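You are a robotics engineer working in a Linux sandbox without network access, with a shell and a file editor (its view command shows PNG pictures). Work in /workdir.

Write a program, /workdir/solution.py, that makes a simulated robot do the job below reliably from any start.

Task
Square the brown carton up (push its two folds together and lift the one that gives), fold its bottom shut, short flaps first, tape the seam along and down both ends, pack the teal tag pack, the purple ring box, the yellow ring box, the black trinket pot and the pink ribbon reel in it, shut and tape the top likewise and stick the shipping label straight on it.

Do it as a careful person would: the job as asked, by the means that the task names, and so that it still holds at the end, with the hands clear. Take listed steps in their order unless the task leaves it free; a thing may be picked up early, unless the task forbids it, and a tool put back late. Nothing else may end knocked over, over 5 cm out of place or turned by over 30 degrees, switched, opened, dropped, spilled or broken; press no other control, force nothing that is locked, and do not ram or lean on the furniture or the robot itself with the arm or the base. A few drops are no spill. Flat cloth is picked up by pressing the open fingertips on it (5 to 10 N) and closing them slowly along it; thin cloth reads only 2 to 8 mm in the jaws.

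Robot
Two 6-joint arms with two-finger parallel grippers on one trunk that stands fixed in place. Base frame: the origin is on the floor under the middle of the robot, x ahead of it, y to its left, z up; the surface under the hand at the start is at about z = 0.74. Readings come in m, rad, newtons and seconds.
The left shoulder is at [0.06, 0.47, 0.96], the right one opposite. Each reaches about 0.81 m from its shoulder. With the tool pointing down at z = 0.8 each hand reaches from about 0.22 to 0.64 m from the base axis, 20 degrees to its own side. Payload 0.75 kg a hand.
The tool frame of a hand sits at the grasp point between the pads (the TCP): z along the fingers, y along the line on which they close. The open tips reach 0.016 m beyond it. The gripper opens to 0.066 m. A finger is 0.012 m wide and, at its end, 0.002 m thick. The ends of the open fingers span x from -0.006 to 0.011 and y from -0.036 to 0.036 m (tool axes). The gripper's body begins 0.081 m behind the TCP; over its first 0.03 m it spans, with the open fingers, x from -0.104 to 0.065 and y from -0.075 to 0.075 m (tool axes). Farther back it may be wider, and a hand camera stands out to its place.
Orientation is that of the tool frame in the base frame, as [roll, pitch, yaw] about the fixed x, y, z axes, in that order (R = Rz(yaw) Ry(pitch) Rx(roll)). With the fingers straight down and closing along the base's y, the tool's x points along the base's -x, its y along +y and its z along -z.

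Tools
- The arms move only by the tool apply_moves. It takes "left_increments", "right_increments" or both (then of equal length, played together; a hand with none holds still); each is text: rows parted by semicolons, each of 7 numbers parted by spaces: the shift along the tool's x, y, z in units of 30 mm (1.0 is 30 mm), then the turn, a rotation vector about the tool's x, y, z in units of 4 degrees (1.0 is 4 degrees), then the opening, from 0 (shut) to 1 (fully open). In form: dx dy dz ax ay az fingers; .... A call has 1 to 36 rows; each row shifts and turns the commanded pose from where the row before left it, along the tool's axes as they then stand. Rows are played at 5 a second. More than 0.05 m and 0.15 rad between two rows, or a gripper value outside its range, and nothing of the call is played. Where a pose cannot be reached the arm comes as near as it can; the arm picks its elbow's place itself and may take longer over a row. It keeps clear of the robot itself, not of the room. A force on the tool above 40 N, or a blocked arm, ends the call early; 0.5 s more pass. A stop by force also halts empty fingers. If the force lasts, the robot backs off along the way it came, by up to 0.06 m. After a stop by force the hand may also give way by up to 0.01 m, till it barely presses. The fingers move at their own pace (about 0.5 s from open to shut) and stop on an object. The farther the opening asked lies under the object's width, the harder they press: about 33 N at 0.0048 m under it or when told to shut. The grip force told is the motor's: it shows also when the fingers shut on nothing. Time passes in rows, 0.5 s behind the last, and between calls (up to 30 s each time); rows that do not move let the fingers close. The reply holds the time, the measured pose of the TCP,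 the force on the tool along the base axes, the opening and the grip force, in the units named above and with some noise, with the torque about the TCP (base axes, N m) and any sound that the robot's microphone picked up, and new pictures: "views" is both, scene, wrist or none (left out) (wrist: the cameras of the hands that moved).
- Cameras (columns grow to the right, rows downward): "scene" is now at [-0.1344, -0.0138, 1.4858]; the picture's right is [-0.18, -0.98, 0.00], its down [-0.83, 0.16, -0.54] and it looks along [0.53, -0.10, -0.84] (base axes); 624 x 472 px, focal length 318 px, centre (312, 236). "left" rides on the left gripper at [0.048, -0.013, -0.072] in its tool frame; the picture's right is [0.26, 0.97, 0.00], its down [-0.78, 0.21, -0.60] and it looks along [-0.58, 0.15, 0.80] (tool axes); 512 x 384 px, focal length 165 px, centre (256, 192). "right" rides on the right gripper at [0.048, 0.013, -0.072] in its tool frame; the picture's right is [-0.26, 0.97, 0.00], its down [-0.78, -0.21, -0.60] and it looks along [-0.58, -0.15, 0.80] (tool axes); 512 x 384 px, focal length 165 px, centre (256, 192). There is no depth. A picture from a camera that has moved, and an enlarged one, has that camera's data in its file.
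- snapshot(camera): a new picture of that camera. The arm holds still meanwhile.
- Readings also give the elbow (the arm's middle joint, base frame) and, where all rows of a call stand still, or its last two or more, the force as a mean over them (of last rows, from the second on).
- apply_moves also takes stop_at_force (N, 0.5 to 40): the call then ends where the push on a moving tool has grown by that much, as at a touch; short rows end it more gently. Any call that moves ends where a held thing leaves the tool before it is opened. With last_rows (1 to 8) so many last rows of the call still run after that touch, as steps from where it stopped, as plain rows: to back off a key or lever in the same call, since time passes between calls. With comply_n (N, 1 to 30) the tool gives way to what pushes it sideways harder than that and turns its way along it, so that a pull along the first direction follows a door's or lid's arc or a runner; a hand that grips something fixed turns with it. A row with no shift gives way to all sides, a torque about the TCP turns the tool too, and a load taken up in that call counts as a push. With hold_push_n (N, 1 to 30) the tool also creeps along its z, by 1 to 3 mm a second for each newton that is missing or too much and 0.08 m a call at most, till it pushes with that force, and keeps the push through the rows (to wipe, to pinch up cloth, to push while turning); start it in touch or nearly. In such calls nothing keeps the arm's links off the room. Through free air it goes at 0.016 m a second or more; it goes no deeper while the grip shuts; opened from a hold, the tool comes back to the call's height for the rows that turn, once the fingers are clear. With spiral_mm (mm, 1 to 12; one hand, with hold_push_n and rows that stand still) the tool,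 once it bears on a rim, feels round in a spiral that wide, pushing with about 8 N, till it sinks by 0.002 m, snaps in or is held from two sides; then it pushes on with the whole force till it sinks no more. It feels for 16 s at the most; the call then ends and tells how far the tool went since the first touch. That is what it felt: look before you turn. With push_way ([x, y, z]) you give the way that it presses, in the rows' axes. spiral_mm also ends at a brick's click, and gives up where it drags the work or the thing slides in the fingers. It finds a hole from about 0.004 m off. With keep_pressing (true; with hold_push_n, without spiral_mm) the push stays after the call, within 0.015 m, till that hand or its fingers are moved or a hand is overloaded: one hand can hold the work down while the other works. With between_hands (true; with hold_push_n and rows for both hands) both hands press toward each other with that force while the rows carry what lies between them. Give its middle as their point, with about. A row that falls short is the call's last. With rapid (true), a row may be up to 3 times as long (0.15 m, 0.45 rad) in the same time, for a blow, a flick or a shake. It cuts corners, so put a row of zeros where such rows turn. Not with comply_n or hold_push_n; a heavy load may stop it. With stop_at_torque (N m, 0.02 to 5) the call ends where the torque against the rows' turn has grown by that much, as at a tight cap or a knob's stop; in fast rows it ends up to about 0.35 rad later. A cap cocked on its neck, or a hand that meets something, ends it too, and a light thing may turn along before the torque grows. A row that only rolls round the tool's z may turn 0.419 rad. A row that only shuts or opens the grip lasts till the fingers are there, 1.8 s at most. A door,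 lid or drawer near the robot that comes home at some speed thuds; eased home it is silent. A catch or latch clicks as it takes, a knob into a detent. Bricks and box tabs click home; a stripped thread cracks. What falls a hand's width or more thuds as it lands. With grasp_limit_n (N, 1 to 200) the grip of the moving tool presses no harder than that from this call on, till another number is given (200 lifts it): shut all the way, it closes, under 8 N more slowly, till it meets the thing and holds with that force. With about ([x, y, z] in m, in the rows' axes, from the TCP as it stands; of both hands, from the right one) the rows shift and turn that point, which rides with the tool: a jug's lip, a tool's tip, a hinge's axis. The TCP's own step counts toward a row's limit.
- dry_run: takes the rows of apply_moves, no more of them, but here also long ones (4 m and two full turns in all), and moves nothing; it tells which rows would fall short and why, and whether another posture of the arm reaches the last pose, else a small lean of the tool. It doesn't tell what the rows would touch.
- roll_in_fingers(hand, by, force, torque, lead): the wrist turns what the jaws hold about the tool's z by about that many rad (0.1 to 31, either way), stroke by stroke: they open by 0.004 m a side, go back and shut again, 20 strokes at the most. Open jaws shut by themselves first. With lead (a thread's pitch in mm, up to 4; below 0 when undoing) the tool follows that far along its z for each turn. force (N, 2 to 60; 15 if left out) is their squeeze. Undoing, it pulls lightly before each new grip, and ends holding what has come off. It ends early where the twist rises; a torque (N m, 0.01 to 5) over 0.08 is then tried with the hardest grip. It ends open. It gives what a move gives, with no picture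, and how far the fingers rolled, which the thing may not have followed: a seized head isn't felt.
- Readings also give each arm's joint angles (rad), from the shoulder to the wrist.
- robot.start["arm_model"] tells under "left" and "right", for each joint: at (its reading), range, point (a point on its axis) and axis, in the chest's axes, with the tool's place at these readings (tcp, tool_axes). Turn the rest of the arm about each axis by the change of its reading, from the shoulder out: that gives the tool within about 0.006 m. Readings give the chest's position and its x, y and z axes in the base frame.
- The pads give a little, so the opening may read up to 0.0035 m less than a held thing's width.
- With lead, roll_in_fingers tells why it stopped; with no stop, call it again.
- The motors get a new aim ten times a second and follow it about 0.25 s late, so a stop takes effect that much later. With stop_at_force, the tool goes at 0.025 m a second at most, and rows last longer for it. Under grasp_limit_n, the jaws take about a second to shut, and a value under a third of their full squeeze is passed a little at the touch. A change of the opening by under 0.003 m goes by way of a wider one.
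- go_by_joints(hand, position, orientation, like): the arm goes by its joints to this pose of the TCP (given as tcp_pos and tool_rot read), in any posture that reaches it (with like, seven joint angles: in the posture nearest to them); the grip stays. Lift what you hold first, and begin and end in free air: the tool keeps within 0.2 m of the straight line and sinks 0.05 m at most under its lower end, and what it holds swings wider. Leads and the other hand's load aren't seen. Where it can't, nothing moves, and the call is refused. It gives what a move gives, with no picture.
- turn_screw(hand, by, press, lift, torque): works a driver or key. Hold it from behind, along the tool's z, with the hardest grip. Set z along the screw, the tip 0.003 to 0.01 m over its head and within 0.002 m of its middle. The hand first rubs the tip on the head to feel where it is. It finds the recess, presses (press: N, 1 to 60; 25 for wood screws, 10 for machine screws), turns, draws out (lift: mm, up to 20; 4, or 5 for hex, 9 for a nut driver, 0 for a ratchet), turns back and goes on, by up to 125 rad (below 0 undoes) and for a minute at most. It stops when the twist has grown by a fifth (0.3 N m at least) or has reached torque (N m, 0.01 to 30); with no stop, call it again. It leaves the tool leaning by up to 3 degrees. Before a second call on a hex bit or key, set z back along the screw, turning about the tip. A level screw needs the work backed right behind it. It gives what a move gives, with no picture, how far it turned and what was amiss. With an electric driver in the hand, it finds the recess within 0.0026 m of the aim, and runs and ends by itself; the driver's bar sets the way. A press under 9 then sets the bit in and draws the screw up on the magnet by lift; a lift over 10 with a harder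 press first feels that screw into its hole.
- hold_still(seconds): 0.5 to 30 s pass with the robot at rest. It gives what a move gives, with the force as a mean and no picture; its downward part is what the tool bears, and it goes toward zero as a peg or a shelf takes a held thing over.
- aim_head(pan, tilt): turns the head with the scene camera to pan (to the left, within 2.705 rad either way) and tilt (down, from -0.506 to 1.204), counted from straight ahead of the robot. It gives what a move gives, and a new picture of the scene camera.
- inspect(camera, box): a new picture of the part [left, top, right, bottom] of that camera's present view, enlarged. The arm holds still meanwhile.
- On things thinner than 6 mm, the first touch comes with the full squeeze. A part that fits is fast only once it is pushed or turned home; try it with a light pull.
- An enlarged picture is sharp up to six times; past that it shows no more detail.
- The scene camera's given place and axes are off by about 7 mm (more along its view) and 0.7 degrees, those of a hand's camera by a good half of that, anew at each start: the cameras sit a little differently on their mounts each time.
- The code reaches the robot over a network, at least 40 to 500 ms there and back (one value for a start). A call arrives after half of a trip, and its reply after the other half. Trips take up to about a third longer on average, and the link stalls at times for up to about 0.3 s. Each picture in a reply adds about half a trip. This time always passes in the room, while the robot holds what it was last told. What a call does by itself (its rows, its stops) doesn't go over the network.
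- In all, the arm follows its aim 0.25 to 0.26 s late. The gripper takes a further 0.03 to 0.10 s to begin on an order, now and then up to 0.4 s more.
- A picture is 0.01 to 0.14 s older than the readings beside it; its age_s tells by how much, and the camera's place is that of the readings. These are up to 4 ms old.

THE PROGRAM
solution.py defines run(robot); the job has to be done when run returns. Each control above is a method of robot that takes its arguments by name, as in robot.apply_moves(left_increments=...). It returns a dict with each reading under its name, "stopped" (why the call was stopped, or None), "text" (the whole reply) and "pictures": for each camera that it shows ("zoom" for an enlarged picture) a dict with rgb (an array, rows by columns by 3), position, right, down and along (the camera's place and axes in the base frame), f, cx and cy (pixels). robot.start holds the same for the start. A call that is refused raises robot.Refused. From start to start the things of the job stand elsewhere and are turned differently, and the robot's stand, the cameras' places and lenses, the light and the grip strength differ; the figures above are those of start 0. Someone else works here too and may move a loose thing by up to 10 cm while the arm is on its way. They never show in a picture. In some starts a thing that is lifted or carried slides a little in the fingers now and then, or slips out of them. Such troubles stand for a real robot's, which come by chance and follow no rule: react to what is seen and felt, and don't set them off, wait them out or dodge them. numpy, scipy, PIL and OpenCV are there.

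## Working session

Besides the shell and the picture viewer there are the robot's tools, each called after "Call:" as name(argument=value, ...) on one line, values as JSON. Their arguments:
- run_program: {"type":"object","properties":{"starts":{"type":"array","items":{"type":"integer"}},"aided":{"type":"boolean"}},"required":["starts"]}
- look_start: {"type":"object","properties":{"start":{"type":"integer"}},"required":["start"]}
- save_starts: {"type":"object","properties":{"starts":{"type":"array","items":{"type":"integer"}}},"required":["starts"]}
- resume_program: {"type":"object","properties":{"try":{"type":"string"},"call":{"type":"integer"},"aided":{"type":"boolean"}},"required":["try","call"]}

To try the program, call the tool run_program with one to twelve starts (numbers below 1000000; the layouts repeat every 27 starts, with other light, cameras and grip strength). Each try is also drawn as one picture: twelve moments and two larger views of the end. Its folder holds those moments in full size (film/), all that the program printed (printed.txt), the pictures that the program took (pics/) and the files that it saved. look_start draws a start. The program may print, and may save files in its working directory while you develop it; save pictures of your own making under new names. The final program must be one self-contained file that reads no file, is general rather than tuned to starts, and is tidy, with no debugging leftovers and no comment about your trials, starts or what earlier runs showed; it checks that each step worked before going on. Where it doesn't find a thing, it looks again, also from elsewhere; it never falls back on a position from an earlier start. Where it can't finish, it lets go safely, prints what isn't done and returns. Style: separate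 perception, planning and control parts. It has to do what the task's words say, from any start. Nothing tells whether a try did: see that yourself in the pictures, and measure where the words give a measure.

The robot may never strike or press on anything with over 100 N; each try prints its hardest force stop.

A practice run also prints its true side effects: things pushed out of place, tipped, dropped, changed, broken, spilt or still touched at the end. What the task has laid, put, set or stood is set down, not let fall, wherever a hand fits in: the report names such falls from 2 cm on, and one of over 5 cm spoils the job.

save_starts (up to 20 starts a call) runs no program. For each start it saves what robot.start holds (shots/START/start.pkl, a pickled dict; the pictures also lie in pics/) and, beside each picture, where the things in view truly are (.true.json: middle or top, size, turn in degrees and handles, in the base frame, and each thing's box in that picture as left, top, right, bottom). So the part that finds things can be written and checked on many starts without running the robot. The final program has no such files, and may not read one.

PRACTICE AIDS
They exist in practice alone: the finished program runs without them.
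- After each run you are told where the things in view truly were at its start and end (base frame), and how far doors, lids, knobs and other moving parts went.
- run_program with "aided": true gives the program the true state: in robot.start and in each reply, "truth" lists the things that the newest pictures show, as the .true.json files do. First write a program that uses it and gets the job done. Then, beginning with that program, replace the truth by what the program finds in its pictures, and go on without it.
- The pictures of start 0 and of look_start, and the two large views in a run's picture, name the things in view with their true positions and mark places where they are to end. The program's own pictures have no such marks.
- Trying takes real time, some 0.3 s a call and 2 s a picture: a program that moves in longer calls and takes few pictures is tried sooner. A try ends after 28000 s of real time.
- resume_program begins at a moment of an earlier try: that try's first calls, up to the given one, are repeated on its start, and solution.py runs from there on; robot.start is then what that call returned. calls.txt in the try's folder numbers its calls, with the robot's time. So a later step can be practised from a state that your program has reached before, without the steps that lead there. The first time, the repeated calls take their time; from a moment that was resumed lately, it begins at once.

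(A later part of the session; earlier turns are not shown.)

```bash
cd /workdir && ls && wc -l src/*.py && cat src/p_job.py
```

```text
build.py
dry.py
exp
final.py
geo.py
header.txt
lg
lib.py
mont.py
old
ov
p0000.pic
pics
py
runs
shots
solution.py
src
start0
tmp
tr.py
vt.py
   237 src/a_geom.py
   234 src/b_control.py
   217 src/c_cameras.py
   204 src/d_edges.py
   305 src/e_things.py
   388 src/m_plan.py
    61 src/n_gun.py
   987 src/p_job.py
   171 src/z_dev.py
  2804 total
# ======================================================================================
# The job
# ======================================================================================

def both(pose, hands=HANDS):
    return {hand: pose(hand) for hand in hands}


class Job:
    """Each step looks at the work and says whether it is done; if not, it takes the next action toward that."""

    def __init__(self, robot):
        self.driver = Driver(robot)
        self.eyes = Eyes(self.driver)
        self.carton = Carton('lying', 0.42, -0.12, rad(-90), 2)
        self.goods = {}  # by name, the frames of those that are not yet packed
        self.board = self.label = self.gun = self.places = None
        self.gun_aside = np.zeros(3)  # how far the tape gun has been laid out of the way
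        self.gun_stowed = True  # False from going for the tape gun until it's laid back
        self.roller = None  # while the tape gun is held
        self.held = None  # while a good is held: the hand, the good and the grip that it was taken with
        self.doubted = None  # where the last look before a grip did not show the good
        self.creased = False  # whether the upper short flaps have been folded far in
        self.peeled = False  # whether the left hand holds the label
        self.pressed = False  # whether the label has been pressed down

    def steps(self):
        packing = [('pack the ' + good.name, lambda good=good: self.pack(good), 8) for good in GOODS]
        return [('calibrate the cameras', self.calibrate, 3), ('find the things', self.survey, 2),
                ('square the carton up', self.square_up, 12), ('shut and tape the bottom', self.seal, 18),
                ('turn the carton over', self.turn_over, 10), ('open the top', self.open_top, 7), *packing,
                ('shut and tape the top', self.seal, 18), ('stick the label on', self.stick_label, 5),
                ('put the tape gun back', self.stow_gun, 4)]

    @property
    def closing(self):
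        return self.places.closing[self.carton.stance]

    def persist(self, step, rounds):
        for _ in range(rounds):
            try:
                self.mark()  # DEV
                if step():
                    return True
            except Trouble as trouble:
                print('Trying again, as %s.' % trouble)
                if not self.withdraw():
                    break
        return False

    # ---- Getting out of the way, and looking ----

    def park(self, hands=HANDS):
        self.driver.glide(both(lambda hand: PARKED * MIRROR[hand], hands))

    def clear_off(self, hands=HANDS):
        """Draw the hands back along their fingers, lift them over the work and park them."""
        def way(hand):
            arm = self.driver.arms[hand]
            if np.abs(arm.posture - PARKED * MIRROR[hand]).max() < 0.1:
                return [arm.posture]
            back = arm.model.carried(arm.posture, -0.05 * arm.aim.R[:, 2])
            return [back, arm.model.carried(back, max(0, 1.02 - arm.model.tool(back).p[2]) * Z), PARKED * MIRROR[hand]]

        self.driver.glide(both(way, hands))

    def withdraw(self):
        """Put back what is held, let go of the carton and park. Says whether that was done."""
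        for _ in range(3):
            try:
                if self.roller:
                    self.put_gun_back()
                if self.held:
                    self.put_good_back()
                for hand, arm in self.driver.arms.items():
                    if arm.opening < 0.03 and not (hand == 'left' and self.peeled):
                        self.driver.grip(hand, min(OPEN, max(0.035, arm.width + 0.012)))
                self.clear_off()
                return True
            except Trouble as trouble:
                print('Withdrawing again, as %s.' % trouble)
        return False

    def views(self, point, radius, hands=HANDS):
        """Pictures of a place: as things stand, then with the free hands out of the way, then from those hands."""
        yield self.eyes.zoom(point, radius)
        if hands:
            self.clear_off(hands)
        yield self.eyes.zoom(point, radius + 0.05)
        for hand in hands:
            self.driver.glide({hand: SURVEY[2 if SIDE[hand] * point[1] < 0.3 else 0] * MIRROR[hand]})
            picture = self.eyes.look(hand)
            self.park([hand])
            yield picture

    def see(self, thing, centre, reach, hands=HANDS):
        floor = self.floor if isinstance(thing, Good) else lambda point: centre[2]
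        for picture in self.views(centre + thing.height * Z, reach + 0.06, hands):
            frame, quality = thing.find(picture, centre, reach, floor)
            if quality > thing.sure_fit:
                return frame
        raise Trouble('the %s is not to be seen' % thing.name)

    def floor(self, point):
        on_board = self.board is None or np.all(np.abs(self.board.local(point)[:2]) < BOARD_HALF[:2])
        return TABLE + BOARD_HEIGHT * on_board

    def see_carton(self, *others, free=HANDS):
        """Look for the carton as it is expected, then farther around and also as the others."""
        expected = self.carton
        found, quality = find_carton(self.eyes.zoom(expected.mouth.p, 0.2), [expected], 0.03, rad(10))
        if quality < 0.52 or not found.is_at(expected.place, 0.025, 12):
            for picture in self.views(expected.walls.p, 0.3, free):
                found, quality = find_carton(picture, [expected, *others], 0.16, rad(45))
                if quality > 0.4:
                    found, quality = max((found, quality), find_carton(self.eyes.zoom(found.mouth.p, 0.2), [found], 0.01, 0.05),
                                         key=lambda result: result[1])
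                if quality > 0.45:
                    break
            else:
                raise Trouble('the carton is not to be seen')
        self.carton = found
        self.told(found, quality)  # DEV
        return found

    def confirm_carton(self):
        """With the hands about to touch the carton, make sure that it's still where it was seen."""
        now = carton_now(self.eyes.zoom(self.carton.mouth.p, 0.27), self.carton)
        if not now.is_at(self.carton.place, 0.012, 5):
            self.carton = now
            raise Trouble('the carton is no longer where it was seen')

    def calibrate(self):
        self.eyes.aim_head(-0.12, 0.88)
        shots = []
        for posture in SURVEY:
            self.driver.glide(both(lambda hand: posture * MIRROR[hand]))
            self.driver.call('hold_still', seconds=0.5)
            shots += [self.eyes.raw(hand) for hand in HANDS]
        self.park()
        for point, radius in (((0.7, -0.1, 0.87), 0.17), ((0.47, 0.17, 0.77), 0.17), ((0.45, -0.3, 0.76), 0.22)):
            shots.append(self.eyes.raw('scene', self.eyes.box_around(vec(*point), radius)))
        return self.eyes.learn(shots) < 0.012

    def survey(self):
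        self.goods = {good.name: self.see(good, vec(0.42, 0.16, TABLE), 0.18) for good in GOODS}
        middle = np.mean([frame.p for frame in self.goods.values()], 0)
        for picture in self.views(middle, 0.2):
            board, quality = fit_rigid(Edges(picture), BOARD, level(*middle[:2], 0), 0.05, math.pi / 2)
            if quality > 0.45:
                self.board, self.places = board, Places(board)
                self.label = self.see(LABEL, vec(0.62, 0.15, TABLE + FEEDER_HEIGHT), 0.16)
                self.gun = self.see(GUN, vec(0.5, -0.5, TABLE), 0.2)
                return True
        raise Trouble('the board is not to be seen')

    # ---- Squaring the carton up ----

    def square_up(self):
        if not self.stow_gun():
            return False
        other = Carton('upended', *self.places.shearing.p[:2], 0, 35) if self.carton.stance == 'lying' else \
            Carton('lying', 0, 0, 0, 30).at(self.places.flat)
        carton = self.see_carton(other)
        if carton.stance == 'upended':
            if abs(carton.shear - 90) < 7:
                return True
            self.pinch()
            self.shear()
        elif carton.shear > 23 and carton.is_at(self.places.flat.shifted(0.04 * X), 0.06, 20):
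            self.stand_up()
            self.see_carton(free=[])
            self.pinch(['left'])
            self.shear()
        elif carton.shear > 9 and carton.is_at(self.places.flat, 0.05, 20):
            self.squeeze()
        elif self.places.gun_shift(self.gun).any() and not self.gun_aside.any():
            self.take_gun()
            self.put_gun_back(self.places.gun_shift(self.gun))
        elif not self.places.is_laid_out(carton.place) or set(self.drag_holds()) - set(self.eyes.calibration.touches):
            self.drag()
        elif carton.far > -12:
            self.bend_flap()
        else:
            self.lift_fold()
        return False

    def drag_holds(self):
        return drag_holds(self.carton.place, self.places.flat, self.surroundings())

    def drag(self):
        """Slide the flat carton to the work place under the finger tips; their height on it refines the calibration."""
        d, start, goal = self.driver, self.carton.place, self.places.flat
        holds = self.drag_holds()
        spots = {hand: drag_spot(x) for hand, (x, _) in holds.items()}
        if 'right' not in holds:
            raise Trouble('the carton is out of reach')
        if 'left' not in holds:
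            goal = start.shifted(goal.at(drag_spot(-0.06)) - start.at(drag_spot(-0.06)))
        raised = both(lambda hand: 0.0)

        def tips(sheet, up=0.0):
            return both(lambda hand: drag_pose(sheet, hand, *holds[hand], up + raised[hand]), holds)

        d.glide({hand: [tips(start, 0.12)[hand], tips(start, 0.04)[hand]] for hand in holds}, opening=SHUT)
        self.confirm_carton()
        ways = both(lambda hand: np.linalg.norm(goal.at(spots[hand]) - start.at(spots[hand])) + 0.005, holds)
        press = both(lambda hand: -(4 + 7.5 * ways[hand] / max(ways.values())) * Z, holds)
        d.go(tips(start, 0.012), speed=0.08)
        d.move(tips(start), speed=0.05)
        raised['right'] = np.clip((d.right.pose.p - d.right.aim.p)[2], 0, 0.004)  # so near its shoulder, the arm is stiff
        d.move(tips(start), push=press)
        ends = both(lambda hand: goal.at(start.local(d.arms[hand].pose.p)), holds)
        aims = tips(goal)
        for _ in range(3):
            d.move(aims, push=press, speed=0.05, rest=1)
            print('  short', [((ends[h] - d.arms[h].pose.p) * 1000).round() for h in holds])  # DEV
            aims = both(lambda hand: aims[hand].shifted((ends[hand] - d.arms[hand].pose.p) * (1, 1, 0)), holds)
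        d.move(tips(goal), push=press, speed=0.05, rest=1)
        self.show('dragged', holds)  # DEV
        touches = both(lambda hand: (d.arms[hand].read_joints, lowest_spot(d.arms[hand].pose.R), goal.at(spots[hand])[2]), holds)
        print('  touch', {h: round(1000 * (d.arms[h].pose.at(t[1])[2] - t[2]), 1) for h, t in touches.items()}, holds)  # DEV
        d.go(tips(goal, 0.05))
        self.carton = self.carton.at(goal)
        if self.carton.shear <= 9:
            self.eyes.calibration.touches.update(touches)
            self.eyes.refit()

    def slip_under_flap(self, sheet):
        """Feel with the right hand's lower finger for the gap between the two layers of flaps."""
        d = self.driver
        for up in (0, 0.0015, -0.0015, 0.003):
            for radius in (0.085, 0.08):
                d.go({'right': flap_scoop(sheet, radius, up=up)}, speed=0.04, rest=1)
            d.move({'right': flap_scoop(sheet, 0.064, up=up)}, speed=0.025, rest=1)
            self.show('under %s' % up, ['right'])  # DEV
            if (d.right.aim.p - d.right.pose.p) @ sheet.R[:, 1] < 0.007:
                return
        raise Trouble('the finger does not get under the flap')

    def bend_flap(self):
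        """Bend the upper left flap up, so that the one under it can be held down."""
        d, sheet = self.driver, self.carton.place
        (x, y, lean), _ = roomiest('left', WALL_PINS, self.surroundings(), 0.04, lambda *pin: [wall_pin(sheet, *pin, up) for up in (0.04, 0)])
        flap = sheet.shifted((x + 0.025) / 2 * sheet.R[:, 0])
        print('  pin', x, lean, _)  # DEV
        d.glide({'left': wall_pin(sheet, -0.09, y, lean, 0.13), 'right': flap_scoop(flap, 0.09, up=0.1, x=0.05)}, opening={'left': 0.04, 'right': OPEN})
        d.go({'left': wall_pin(sheet, x, y, lean, 0.04), 'right': flap_scoop(flap, 0.09, up=0.054)})
        self.confirm_carton()
        d.go({'left': wall_pin(sheet, x, y, lean, 0.016), 'right': flap_scoop(flap, 0.09, up=0.014)}, speed=0.08)
        d.move({'left': wall_pin(sheet, x, y, lean)}, speed=0.05)
        d.move({'left': wall_pin(sheet, x, y, lean)}, push={'left': -14 * Z})
        self.slip_under_flap(flap)
        d.move({'right': [flap_scoop(flap, 0.06, angle) for angle in (8, 25, 45, 60)]}, speed=0.05, rest=5)
        d.move({'right': [flap_scoop(flap, 0.06, 45), flap_scoop(flap, 0.065, 25), flap_scoop(flap, 0.095, 10)]}, speed=0.05)
        d.go({'left': wall_pin(sheet, x - 0.015, y, lean, 0.11), 'right': flap_scoop(flap, 0.095, up=0.06, x=0.04)})
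        self.park(['right'])
        self.carton = self.carton.but(far=-20)

    def lift_fold(self):
        """Hold the lower layer down and lift the right fold, which gives, out of the dead flat."""
        d, sheet = self.driver, self.carton.place
        pinned = sheet.shifted(0.012 * self.places.stretch * Y)
        d.glide({'left': [flap_pin(pinned, -0.135, 0.12), flap_pin(pinned, -0.135, 0.05)],
                 'right': [fold_scoop(sheet, 0.16, up=0.12), fold_scoop(sheet, 0.162, up=0.05)]},
                opening={'left': SHUT, 'right': OPEN})
        self.confirm_carton()
        d.go({'left': flap_pin(pinned, -0.135, 0.012), 'right': fold_scoop(sheet, 0.162, up=0.012)}, speed=0.06)
        d.go({'left': flap_pin(pinned, -0.128, 0.004), 'right': fold_scoop(sheet, 0.162, up=0.004)}, speed=0.04)
        d.move({'left': [flap_pin(pinned, -0.11, 0.004), flap_pin(pinned, -0.11, 0)]}, speed=0.04)
        d.move({'left': flap_pin(pinned, -0.11, 0)}, push={'left': -16 * Z})
        d.go({'right': fold_scoop(sheet, 0.16)}, speed=0.03, rest=1)
        d.move({'right': fold_scoop(sheet, 0.145)}, speed=0.04)
        self.show('under', ['right'])  # DEV
        arc = ((0.145, 5), (0.143, 10), (0.139, 20), (0.136, 35), (0.136, 50))
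        d.move({'right': [fold_scoop(sheet, *spot) for spot in arc]}, speed=0.05)
        self.show('lifted')  # DEV
        d.move({'right': [fold_scoop(sheet, 0.136, angle) for angle in (35, 20)]}, speed=0.05)
< truncated lines 313-721 >
...        return both(lambda hand: clasp(frame @ Pose(turn(Y, rad(share * swing)) @ spot), hand, pitch + share * swing, gap, lean))

        def aloft(share):
            between = start.toward(end, share)
            return hands(Pose((*between.p[:2], start.p[2] + lift), between.R), share)

        beside = hands(start, 0, 0.04)
        way = both(lambda hand: [aloft(share)[hand] for share in np.linspace(0, 1, 7)])
        d.glide(both(lambda hand: [ARMS[hand].start_for([beside[hand].shifted(up * (Z + 0.5 * SIDE[hand] * Y)), *way[hand]]) for up in (0.1, 0)]),
                opening=OPEN)
        self.confirm_carton()
        press = both(lambda hand: -7 * SIDE[hand] * start.R[:, 1])
        d.go(hands(start, 0, 0.012))
        d.move(hands(start, 0), speed=0.04)
        d.move(hands(start, 0), push=press, rest=1)
        d.move(aloft(0), push=press, speed=0.08)
        d.move(way, push=press)
        self.carton = goal
        d.move(hands(end.shifted(0.002 * Z), 1), push=press, speed=0.06, rest=1)
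        d.go(hands(end, 1, 0.03), speed=0.08)
        d.go({hand: pose.shifted(0.12 * Z) for hand, pose in hands(end, 1, 0.05).items()})
        self.clear_off()

    def open_top(self):
        carton = self.see_carton()
        if max(carton.near, carton.far) > -15 and carton.is_at(self.closing, 0.025, 8):
            self.spread_short_flaps()
        elif max(carton.near, carton.far) > -15:
            self.pinch()
            self.set_down(self.closing, 0.006)
        elif max(carton.left, carton.right) > -38:
            self.pinch()
            self.splay(self.places.packing, left=106)
        else:
            return True
        return False

    def spread_short_flaps(self):
        d, mouth = self.driver, self.carton.mouth.shifted(-0.002 * Z)

        def push(hand, angle, out=0.0, up=0.0):
            return short_flap_push(mouth, hand, angle, -1, 24 + 5 * self.places.stretch * (hand == 'left'), out, up)

        d.glide(both(lambda hand: push(hand, 0, -0.017, 0.065)), opening=SHUT)
        self.confirm_carton()
        d.go(both(lambda hand: push(hand, 0, -0.017)))
        d.move(both(lambda hand: [push(hand, angle) for angle in (0, -20, -40, -60, -75)]), speed=0.08, rest=5)
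        d.move(both(lambda hand: [push(hand, angle) for angle in (-55, -35, -15)]), speed=0.08)
        d.go(both(lambda hand: push(hand, 0, up=0.075)))
        self.carton = self.carton.but(near=-28, far=-32)
        self.clear_off()

    def pack(self, good):
        """The right hand packs; what it cannot take from where it stands, the left hand sets before it."""
        frame = self.see_good(good)
        carton = self.see_carton()
        if np.all(np.abs(carton.place.local(frame.p)[:2]) < (HALF_LENGTH, HALF_WIDTH)):
            del self.goods[good.name]
            return True
        if not carton.is_at(self.places.packing, 0.03, 10):
            self.pinch()
            self.set_down(self.places.packing, 0.006)
            return False
        lean = math.copysign(15, SLOTS[good.name][1])
        pick = best_pick('right', good, frame, {lean: way_into(carton, good, lean)}, self.obstacles(good))
        if pick:
            return self.put_in(good, *pick)
        if not (self.move_good(good, self.places.relays) or self.slide_good(good) or self.make_room(good)):
            raise Trouble('no hand can get at the %s' % good.name)
        return False

    def see_good(self, good):
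        """Look for the good around its last place, and failing that all over the work place."""
        try:
            self.goods[good.name] = self.see(good, self.goods[good.name].p, 0.13, [])
        except Trouble:
            self.goods[good.name] = self.see(good, vec(0.4, 0.02, TABLE), 0.3)
        return self.goods[good.name]

    def others(self, good):
        return [other for other in GOODS if other is not good and other.name in self.goods]

    def surroundings(self, but=None):
        """The goods, the label's feeder and the robot's own base."""
        return sum((other.body.placed(self.goods[other.name]) for other in self.others(but)), BASE_PLATE + FEEDER.placed(self.label))

    def obstacles(self, good):
        return self.surroundings(good) + self.carton.figure

    def slide_good(self, good):
        """Slide a flat good under the left hand's finger tips to where they have room around it. Says whether that was done."""
        d, frame, obstacles = self.driver, self.goods[good.name], self.obstacles(good)
        ways = ways_down(good, self.places.relays[0], obstacles)
        goal = good.height < 0.6 * good.width and slide_goal(good, frame, ways, obstacles, self.floor)
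        if goal:
            print('  slide', (goal.p - frame.p).round(3))  # DEV
            d.glide({'left': [good_pin(frame, good, up) for up in (0.16, 0.08)]}, opening=OPEN)
            self.confirm_good('left', good)
            d.grip('left', 0.016)
            d.go({'left': good_pin(frame, good, 0.012)}, speed=0.06)
            d.move({'left': good_pin(frame, good)}, speed=0.04)
            for place in (frame, goal):
                d.move({'left': good_pin(place, good)}, speed=0.04, rest=1, push={'left': -4 * Z})
                self.show('slid', ['left'])  # DEV
            self.goods[good.name] = goal
            d.go({'left': good_pin(goal, good, 0.07)})
            self.clear_off(['left'])
        return bool(goal)

    def make_room(self, good):
        """Set one of the good's nearest neighbours on a spare spot. Says whether that was done."""
        frame = self.goods[good.name]
        for other in sorted(self.others(good), key=lambda other: self.see_good(other).gap(frame)[0])[:2]:
            obstacles = self.obstacles(other)
            spots = [spot for spot in self.places.spare if spot.gap(frame)[0] > 0.1]
            if self.move_good(other, sorted(spots, key=lambda spot: -obstacles.distance(other.body.placed(spot).lines[:, 0]))):
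                return True
        return False

    def move_good(self, good, spots):
        """With the left hand, set the good on the first of the spots that is free. Says whether that was done."""
        d, frame, obstacles = self.driver, self.goods[good.name], self.obstacles(good)
        for spot in spots:
            ways = ways_down(good, spot, obstacles) if spot.gap(frame)[0] > 0.02 else {}
            pick = best_pick('left', good, frame, ways, obstacles)
            if pick:
                grip, way = pick
                self.take('left', good, grip, transfer(grip, way))
                d.go({'left': way[:2]})
                self.check_grip()
                d.move({'left': way[2]}, speed=0.05)
                self.show('set', ['left'])  # DEV
                self.let_go(spot, OPEN)
                d.go({'left': way[0]})
                self.clear_off(['left'])
                return True
        return False

    def take(self, hand, good, grip, then):
        """Grip the good, after a last look from just over it, and draw it up."""
        d, model = self.driver, ARMS[hand]
        q = model.start_for([over(grip, 0.09), grip, *then])
        d.glide({hand: [model.carried(q, 0.08 * Z), q]}, opening=good.opening)
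        d.go({hand: over(grip, 0.05)})
        self.confirm_good(hand, good)
        d.go({hand: grip}, speed=0.06)
        d.grip(hand, SHUT, force=GENTLE_GRIP)
        self.held = hand, good, grip
        self.check_grip()
        d.go({hand: over(grip, 0.09)})
        self.check_grip()

    def confirm_good(self, hand, good):
        """With the hand about to touch the good, make sure that it's still where it was seen."""
        frame = self.goods[good.name]
        seen_twice = self.doubted is not None and self.doubted.gap(frame)[0] < 0.005
        if not good.is_at(self.eyes.look(hand), frame, 0.012, 0.3 if seen_twice else good.plain_fit):
            self.doubted = frame
            raise Trouble('the %s is no longer where it was seen' % good.name)

    def is_gripped(self):
        hand, good, _ = self.held
        return -0.007 < self.driver.arms[hand].width - good.width < 0.003

    def check_grip(self):
        if not self.is_gripped():
            raise Trouble('the %s is not in the fingers' % self.held[1].name)

    def let_go(self, frame, opening):
        hand, good, _ = self.held
        self.goods[good.name], self.held = frame, None
        self.driver.grip(hand, opening)

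    def put_good_back(self):
        """Set the held good down where it was taken; if it has slipped out, it's to be looked for under the hand."""
        d, (hand, good, grip) = self.driver, self.held
        arm = d.arms[hand]
        print('  BACK', hand, good.name, arm.width, arm.pose, T(good.name))  # DEV
        carried = np.linalg.norm((arm.aim.p - grip.p)[:2]) > 0.03
        if d.grip(hand, SHUT, force=GENTLE_GRIP) > 0.01 and carried:
            d.go({hand: arm.aim.shifted(max(0, (0.95 if hand == 'right' else 0.86) - arm.aim.p[2]) * Z)})
        if arm.width < 0.01:
            return self.let_go(level(*arm.pose.p[:2], 0), 0.03)
        if carried:
            d.glide({hand: arm.nearest(over(grip, 0.09))})
        d.move({hand: grip}, speed=0.06)
        self.let_go(self.goods[good.name], OPEN)

    def put_in(self, good, grip, way):
        d, model = self.driver, ARMS['right']
        self.take('right', good, grip, [])
        d.glide({'right': [model.carried(d.right.posture, (way[0].p[2] - d.right.aim.p[2]) * Z), model.start_for(way)]})
        d.go({'right': way[1]})
        self.check_grip()
        d.move({'right': way[2:]}, speed=0.05)
        self.show('set', ['right'])  # DEV
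        slot = self.carton.place @ Pose((*SLOTS[good.name][:2], 0.008))
        self.let_go(slot, d.right.width + 0.009)
        d.go({'right': way[1]})
        inside = good.is_at(self.eyes.look('right'), slot, 0.025, 0.28)
        d.go({'right': way[0]})
        self.park(['right'])
        if not inside:
            raise Trouble('the %s is not seen in the carton' % good.name)
        del self.goods[good.name]
        return True

    # ---- The label ----

    def stick_label(self):
        carton = self.see_carton()
        goal = carton.mouth @ LABEL_SPOT
        picture = self.eyes.zoom(goal.p, 0.15)
        label, quality = LABEL.find(picture, goal.p, 0.05, lambda point: goal.p[2])
        if self.peeled:
            self.driver.glide({'left': ARMS['left'].start_for([label_held(goal, 36, up=0.1), label_held(goal, 0)])})
            self.lay_label()
        elif quality > 0.4 and self.pressed and label_shade(picture, label) < 0.25:
            askew = abs(deg(wrap(label.yaw - goal.yaw, math.pi)))
            print('The label lies %.0f degrees askew, %.0f mm from its spot.' % (askew, 1000 * label.gap(goal)[0]))
            return askew < 8
        elif quality > 0.4:
            self.press_label(Pose(label.p, goal.R))
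        elif not carton.is_at(self.closing, 0.04, 15):
            self.carry(carton, 0 * Z, -10, 60, 0.02)
        else:
            self.take_label()
            self.lay_label()
        return False

    def take_label(self):
        """Pinch the end that stands out from the feeder and draw the label off."""
        d = self.driver
        label = self.label = self.see(LABEL, self.label.p, 0.12)
        grip = label_nip(label)
        course = [*(grip.backed(0.07).shifted(up * Z) for up in (0.1, 0.03)), grip, label_held(self.carton.mouth @ LABEL_SPOT, 0)]
        d.glide({'left': ARMS['left'].chain(course)[:2]}, opening=0.024)
        d.go({'left': grip.backed(0.055).shifted(-0.01 * Z)})
        now, quality = LABEL.find(self.eyes.zoom(label.p, 0.1), label.p, 0.02, lambda point: label.p[2])
        if quality < 0.3 or now.gap(label)[0] > 0.012:
            raise Trouble('the label is no longer where it was seen')
        d.go({'left': grip.backed(0.03).shifted(-0.008 * Z)}, speed=0.06)
        d.go({'left': grip}, speed=0.04)
        self.show('at label', ['left'])  # DEV
        d.move({'left': [(label_nip(label, 0, 0.002), 0.01), (label_held(label, 0), SHUT)]}, speed=0.03, rest=3)
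        self.show('pinched', ['left']); print('  ', T('shipping label'))  # DEV
        self.peeled = True
        d.go({'left': [label_nip(label, 0.02, 0.018), label_nip(label, 0.04, 0.07), label_nip(label, 0.1, 0.12)]}, speed=0.05)
        now, quality = LABEL.find(self.eyes.zoom(label.p, 0.1), label.p, 0.02, lambda point: label.p[2])
        if quality > 0.6 and now.gap(label)[0] < 0.008:
            self.peeled = False
            raise Trouble('the label is still on the feeder')

    def lay_label(self):
        """Lay the label flat from its far edge on, and draw the fingers from under it while the other hand holds it."""
        d, goal = self.driver, self.carton.mouth @ LABEL_SPOT
        d.go({'left': label_held(goal, 36, up=0.05)})
        d.glide({'right': label_press(goal, 0.05, 0.13).shifted(-0.06 * Y)}, opening=0.04)
        self.confirm_carton()
        self.snap('hanging')  # DEV
        d.go({'left': label_held(goal, 36, up=0.012)}, speed=0.06)
        d.move({'left': [label_held(goal, droop, 37 - droop / 2) for droop in (34, 26, 18, 10, 2, -3)]}, speed=0.03, rest=1)
        self.snap('laid')  # DEV
        d.go({'right': label_press(goal, 0.035, 0.02)})
        d.move({'right': label_press(goal, 0.035)}, speed=0.04)
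        d.move({'right': label_press(goal, 0.035)}, push={'right': -8 * Z}, rest=2)
        self.peeled = False
        opened = d.left.aim.shifted(0.006 * d.left.aim.R[:, 1])
        d.move({'left': (opened, 0.012)}, speed=0.02, rest=2)
        self.snap('opened')  # DEV
        d.go({'left': [opened.shifted(goal.R @ vec(-back, 0, up)) for back, up in ((0.024, 0.002), (0.04, 0.025), (0.05, 0.06))]}, speed=0.04)
        self.snap('withdrawn')  # DEV
        self.clear_off(['left'])
        self.press_label(goal)

    def press_label(self, label):
        """Dab the label down all over; rubbing would drag the carton along."""
        d = self.driver
        if not d.right.push.any():
            d.glide({'right': [label_press(label, 0.046, up) for up in (0.12, 0.05)]})
        for opening, along in ((0.02, np.linspace(0.046, -0.046, 5)), (0.054, np.linspace(-0.046, 0.046, 5))):
            for x in along:
                d.go({'right': [d.right.aim.shifted(0.012 * Z), (label_press(label, x, 0.012), opening)]}, rest=1)
                d.move({'right': label_press(label, x)}, speed=0.04)
                d.move({'right': label_press(label, x)}, push={'right': -8 * Z}, rest=1)
            self.snap('pressed')  # DEV
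        d.go({'right': d.right.aim.shifted(0.02 * Z)})
        self.pressed = True
        self.clear_off()


def run(robot):
    job = Job(robot)
    steps = job.steps()
    for k, (name, step, rounds) in enumerate(steps):
        if not job.persist(step, rounds):
            print('Not done: %s.' % '; '.join(name for name, _, _ in steps[k:]))
            break
    else:
        print('The carton is packed, taped and labelled.')
    job.withdraw()
```

```bash
cd /workdir && ./lg 094 71 | tail -60; ls runs/094_start71
```

```text
  [closed 62] r e[ 2. -2.  3.] F[-5. -4.  4.] w66.0 bbf=59 fbf=90 rbf=90 lbf=90 bw=93 rw=87 lw=87 ftf=8
  [closed 82] r e[ 4. -1.  5.] F[-1. -3.  4.] w65.6 bbf=79 fbf=90 rbf=90 lbf=90 bw=93 rw=87 lw=87 ftf=9
  [closed 90] r e[4. 1. 3.] F[-2. -2. 16.] w66.1 bbf=90 fbf=90 bw=93 rbf=90 lbf=90 rw=87 lw=87 btf=-4
  [straddled] l e[-0. -1. -2.] F[-1. -3. 24.] w65.6 rbf=90 rw=88 bbf=90 fbf=90 bw=92 lbf=90 ftf=5
  SEE upended 0.365 -0.123 -4 sh88 fl [90 95 90 95] q0.00 | err [-1.  1. -0.] rbf=90 rw=88 bbf=90 fbf=90 bw=92 lbf=90 ftf=5
  tape [ 0.526 -0.58   0.74 ] -0 q0.59 c0.41 
  tape [ 0.529 -0.581  0.74 ] 1 q0.54 c0.40 err [4. 2.]
== step 3 call 182 t 371 gun
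== step 3 call 224 t 433 edge
  #237 heard: snap
  [gun down] r e[ 1. -1.  0.] F[-2.  3.  1.] w22.0 bw=92
== step 3 call 250 t 492 
  SEE upended 0.365 -0.124 -4 sh86 fl [91 95 83 24] q0.58 | err [ 0.  1. -0.] bw=92 bbf=90 rbf=90 rw=88
  tape seam [-0.4  -0.45 -0.51 -0.57 -0.6  -0.62 -0.68 -0.7  -0.72 -0.75 -0.76 -0.78 -0.79 -0.81] across [-24  22]
  tape near end [-0.78 -0.82 -0.8  -0.78 -0.75 -0.74 -0.76 -0.74] across [-24  24]
  tape far end [-0.49 -0.52 -0.54 -0.51 -0.48 -0.46 -0.42 -0.42] across [-34  36]
  shares {'seam': (1.0), 'near end': (1.0), 'far end': (1.0)}
== step 4 call 255 t 505 
  SEE upended 0.364 -0.124 -4 sh86 fl [90 95 82 24] q0.60 | err [-0.  1. -0.] bw=92 bbf=90 rbf=90 rw=88
  tape seam [-0.4  -0.45 -0.51 -0.57 -0.59 -0.62 -0.68 -0.7  -0.73 -0.75 -0.76 -0.79 -0.79 -0.81] across [-24  22]
== step 4 call 274 t 545 
  SEE on end 0.379 -0.141 -3 sh88 fl [90 90 90 90] q0.53 | err [ 2. -5. -4.] bw=92 rw=88 bbf=90
== step 4 call 292 t 585 
  SEE upright 0.386 -0.134 -0 sh92 fl [ 3 -2  0  0] q0.62 | err [-0.  2.  2.] bw=92
  tape seam [ 0.23  0.26  0.25  0.24  0.25  0.29 -0.22 -0.21 -0.19 -0.19 -0.08 -0.02 -0.01  0.04] across [-46 -34]
== step 5 call 294 t 585 
  SEE upright 0.386 -0.134 -0 sh92 fl [ 3 -2  0  0] q0.63 | err [-0.  2.  2.] bw=92
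== step 5 call 303 t 611 
  SEE upright 0.385 -0.134 1 sh92 fl [  2 -33   0 -37] q0.64 | err [-0.  2.  2.] ltf=-27 bw=92
  pinch [7.9, 3.0]
== step 5 call 318 t 648 
  SEE upright 0.365 -0.321 -0 sh92 fl [-56 -28 -54 -37] q0.65 | err [0. 1. 2.] btf=-56 ltf=-27 bw=92 lw=88 lbf=90 bbf=90 ftf=-55 rtf=-34
== step 6 call 319 t 648 
  teal [0.49  0.063 0.748] -0 q0.66 c0.33 err [-0.  1.]
  SEE upright 0.364 -0.321 -0 sh92 fl [-56 -28 -54 -37] q0.65 | err [0. 1. 2.] btf=-56 ltf=-27 bw=92 lw=88 lbf=90 bbf=90 ftf=-55 rtf=-34
  teal [0.485 0.056 0.748] -0 q0.37 c0.00 err [-15.  22.]
   off [-5. -7.  0.]
Trying again, as the teal tag pack is no longer where it was seen.
== step 6 call 325 t 663 
  teal [0.5   0.035 0.748] 1 q0.67 c0.29 err [0. 1.]
  SEE upright 0.364 -0.321 -0 sh92 fl [-56 -28 -54 -37] q0.66 | err [0. 1. 2.] btf=-56 ltf=-27 bw=92 lw=88 lbf=90 bbf=90 ftf=-55 rtf=-34
  slide [-0.01   0.017  0.   ]
Trying again, as the left hand cannot reach [0.5   0.032 0.87 ] pointing [ 0.   -0.29 -0.96].
== step 6 call 328 t 666 
  teal [0.5   0.035 0.748] 1 q0.66 c0.32 err [0. 1.]
  SEE upright 0.365 -0.321 -0 sh92 fl [-56 -29 -54 -37] q0.65 | err [0. 1. 2.] btf=-56 ltf=-27 bw=92 lw=88 lbf=90 bbf=90 ftf=-55 rtf=-34
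  slide [-0.01   0.017  0.   ]
Trying again, as the left hand cannot reach [0.5   0.032 0.87 ] pointing [ 0.   -0.29 -0.96].
== step 6 call 331 t 668 
  teal [0.5   0.035 0.748] 1 q0.66 c0.32 err [0. 1.]
  SEE upright 0.365 -0.321 -0 sh92 fl [-56 -28 -54 -37] q0.66 | err [0. 1. 2.] btf=-56 ltf=-27 bw=92 lw=88 lbf=90 bbf=90 ftf=-55 rtf=-34
  slide [-0.01   0.017  0.   ]
Trying again, as the left hand cannot reach [0.5   0.032 0.87 ] pointing [ 0.   -0.29 -0.96].
== step 6 call 334 t 671 
  teal [0.5   0.035 0.748] 1 q0.66 c0.32 err [0. 1.]
  SEE upright 0.364 -0.321 -0 sh92 fl [-56 -28 -54 -37] q0.66 | err [0. 1. 2.] btf=-56 ltf=-27 bw=92 lw=88 lbf=90 bbf=90 ftf=-55 rtf=-34
  slide [-0.01   0.017  0.   ]
Trying again, as the left hand cannot reach [0.5   0.032 0.87 ] pointing [ 0.   -0.29 -0.96].
NOT DONE: halted in step 6
== step 6 call 337 t 673 end
calls.txt
ck_0000.pkl
ck_0029.pkl
ck_0037.pkl
ck_0050.pkl
ck_0063.pkl
ck_0079.pkl
ck_0092.pkl
ck_0101.pkl
ck_0128.pkl
ck_0129.pkl
ck_0139.pkl
ck_0182gun.pkl
ck_0224edge.pkl
ck_0250.pkl
ck_0255.pkl
ck_0274.pkl
ck_0292.pkl
ck_0294.pkl
ck_0303.pkl
ck_0318.pkl
ck_0319.pkl
ck_0325.pkl
ck_0328.pkl
ck_0331.pkl
ck_0334.pkl
ck_0337end.pkl
film
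film.png
g0324.pic
log.txt
p0038.pic
p0039.pic
p0040.pic
p0042.pic
p0051.pic
p0054.pic
p0064.pic
p0068.pic
p0080.pic
p0082.pic
p0093.pic
p0095.pic
p0102.pic
p0104.pic
p0111.pic
p0113.pic
p0129.pic
p0130.pic
p0133.pic
p0140.pic
p0142.pic
p0170.pic
p0251.pic
p0256.pic
p0262.pic
p0275.pic
p0280.pic
p0293.pic
p0295.pic
p0298.pic
p0304.pic
p0306.pic
p0319.pic
p0321.pic
p0327.pic
p0330.pic
p0333.pic
p0336.pic
pics
printed.txt
solution.py
t0252.pic
t0252_near.png
t0252_seam.png
t0254.pic
t0254_far.png
t0257.pic
t0257_seam.png
t0294.pic
t0294_seam.png
v0030_1.jpg
v0031_2.jpg
v0032_3.jpg
v0033_4.jpg
v0034_5.jpg
v0034_6.jpg
v0035_7.jpg
v0036_8.jpg
v0037_10.jpg
v0037_9.jpg
v0038_11.jpg
v0039_12.jpg
v0039_13.jpg
v0040_14.jpg
v0042_15.jpg
v0051_16.jpg
v0054_17.jpg
v0064_18.jpg
v0068_19.jpg
v0080_20.jpg
v0082_21.jpg
v0093_22.jpg
v0095_23.jpg
v0102_24.jpg
v0104_25.jpg
v0111_26.jpg
v0113_27.jpg
v0129_28.jpg
v0130_29.jpg
v0133_30.jpg
v0140_31.jpg
v0142_32.jpg
v0170_33.jpg
v0170_34.jpg
v0171_35.jpg
v0174_36.jpg
v0180_37.jpg
v0185_38.jpg
v0187_39.jpg
v0189_40.jpg
v0191_41.jpg
v0193_42.jpg
v0195_43.jpg
v0197_44.jpg
v0199_45.jpg
v0201_46.jpg
v0203_47.jpg
v0205_48.jpg
v0211_49.jpg
v0213_50.jpg
v0215_51.jpg
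v0222_52.jpg
v0224_53.jpg
v0226_54.jpg
v0228_55.jpg
v0230_56.jpg
v0232_57.jpg
v0234_58.jpg
v0236_59.jpg
v0238_60.jpg
v0240_61.jpg
v0251_62.jpg
v0256_63.jpg
v0262_64.jpg
v0275_65.jpg
v0280_66.jpg
v0293_67.jpg
v0295_68.jpg
v0298_69.jpg
v0304_70.jpg
v0306_71.jpg
v0319_72.jpg
v0320_73.jpg
v0321_74.jpg
v0324_75.jpg
v0326_76.jpg
v0327_77.jpg
v0329_78.jpg
v0330_79.jpg
v0332_80.jpg
v0333_81.jpg
v0335_82.jpg
v0336_83.jpg
```

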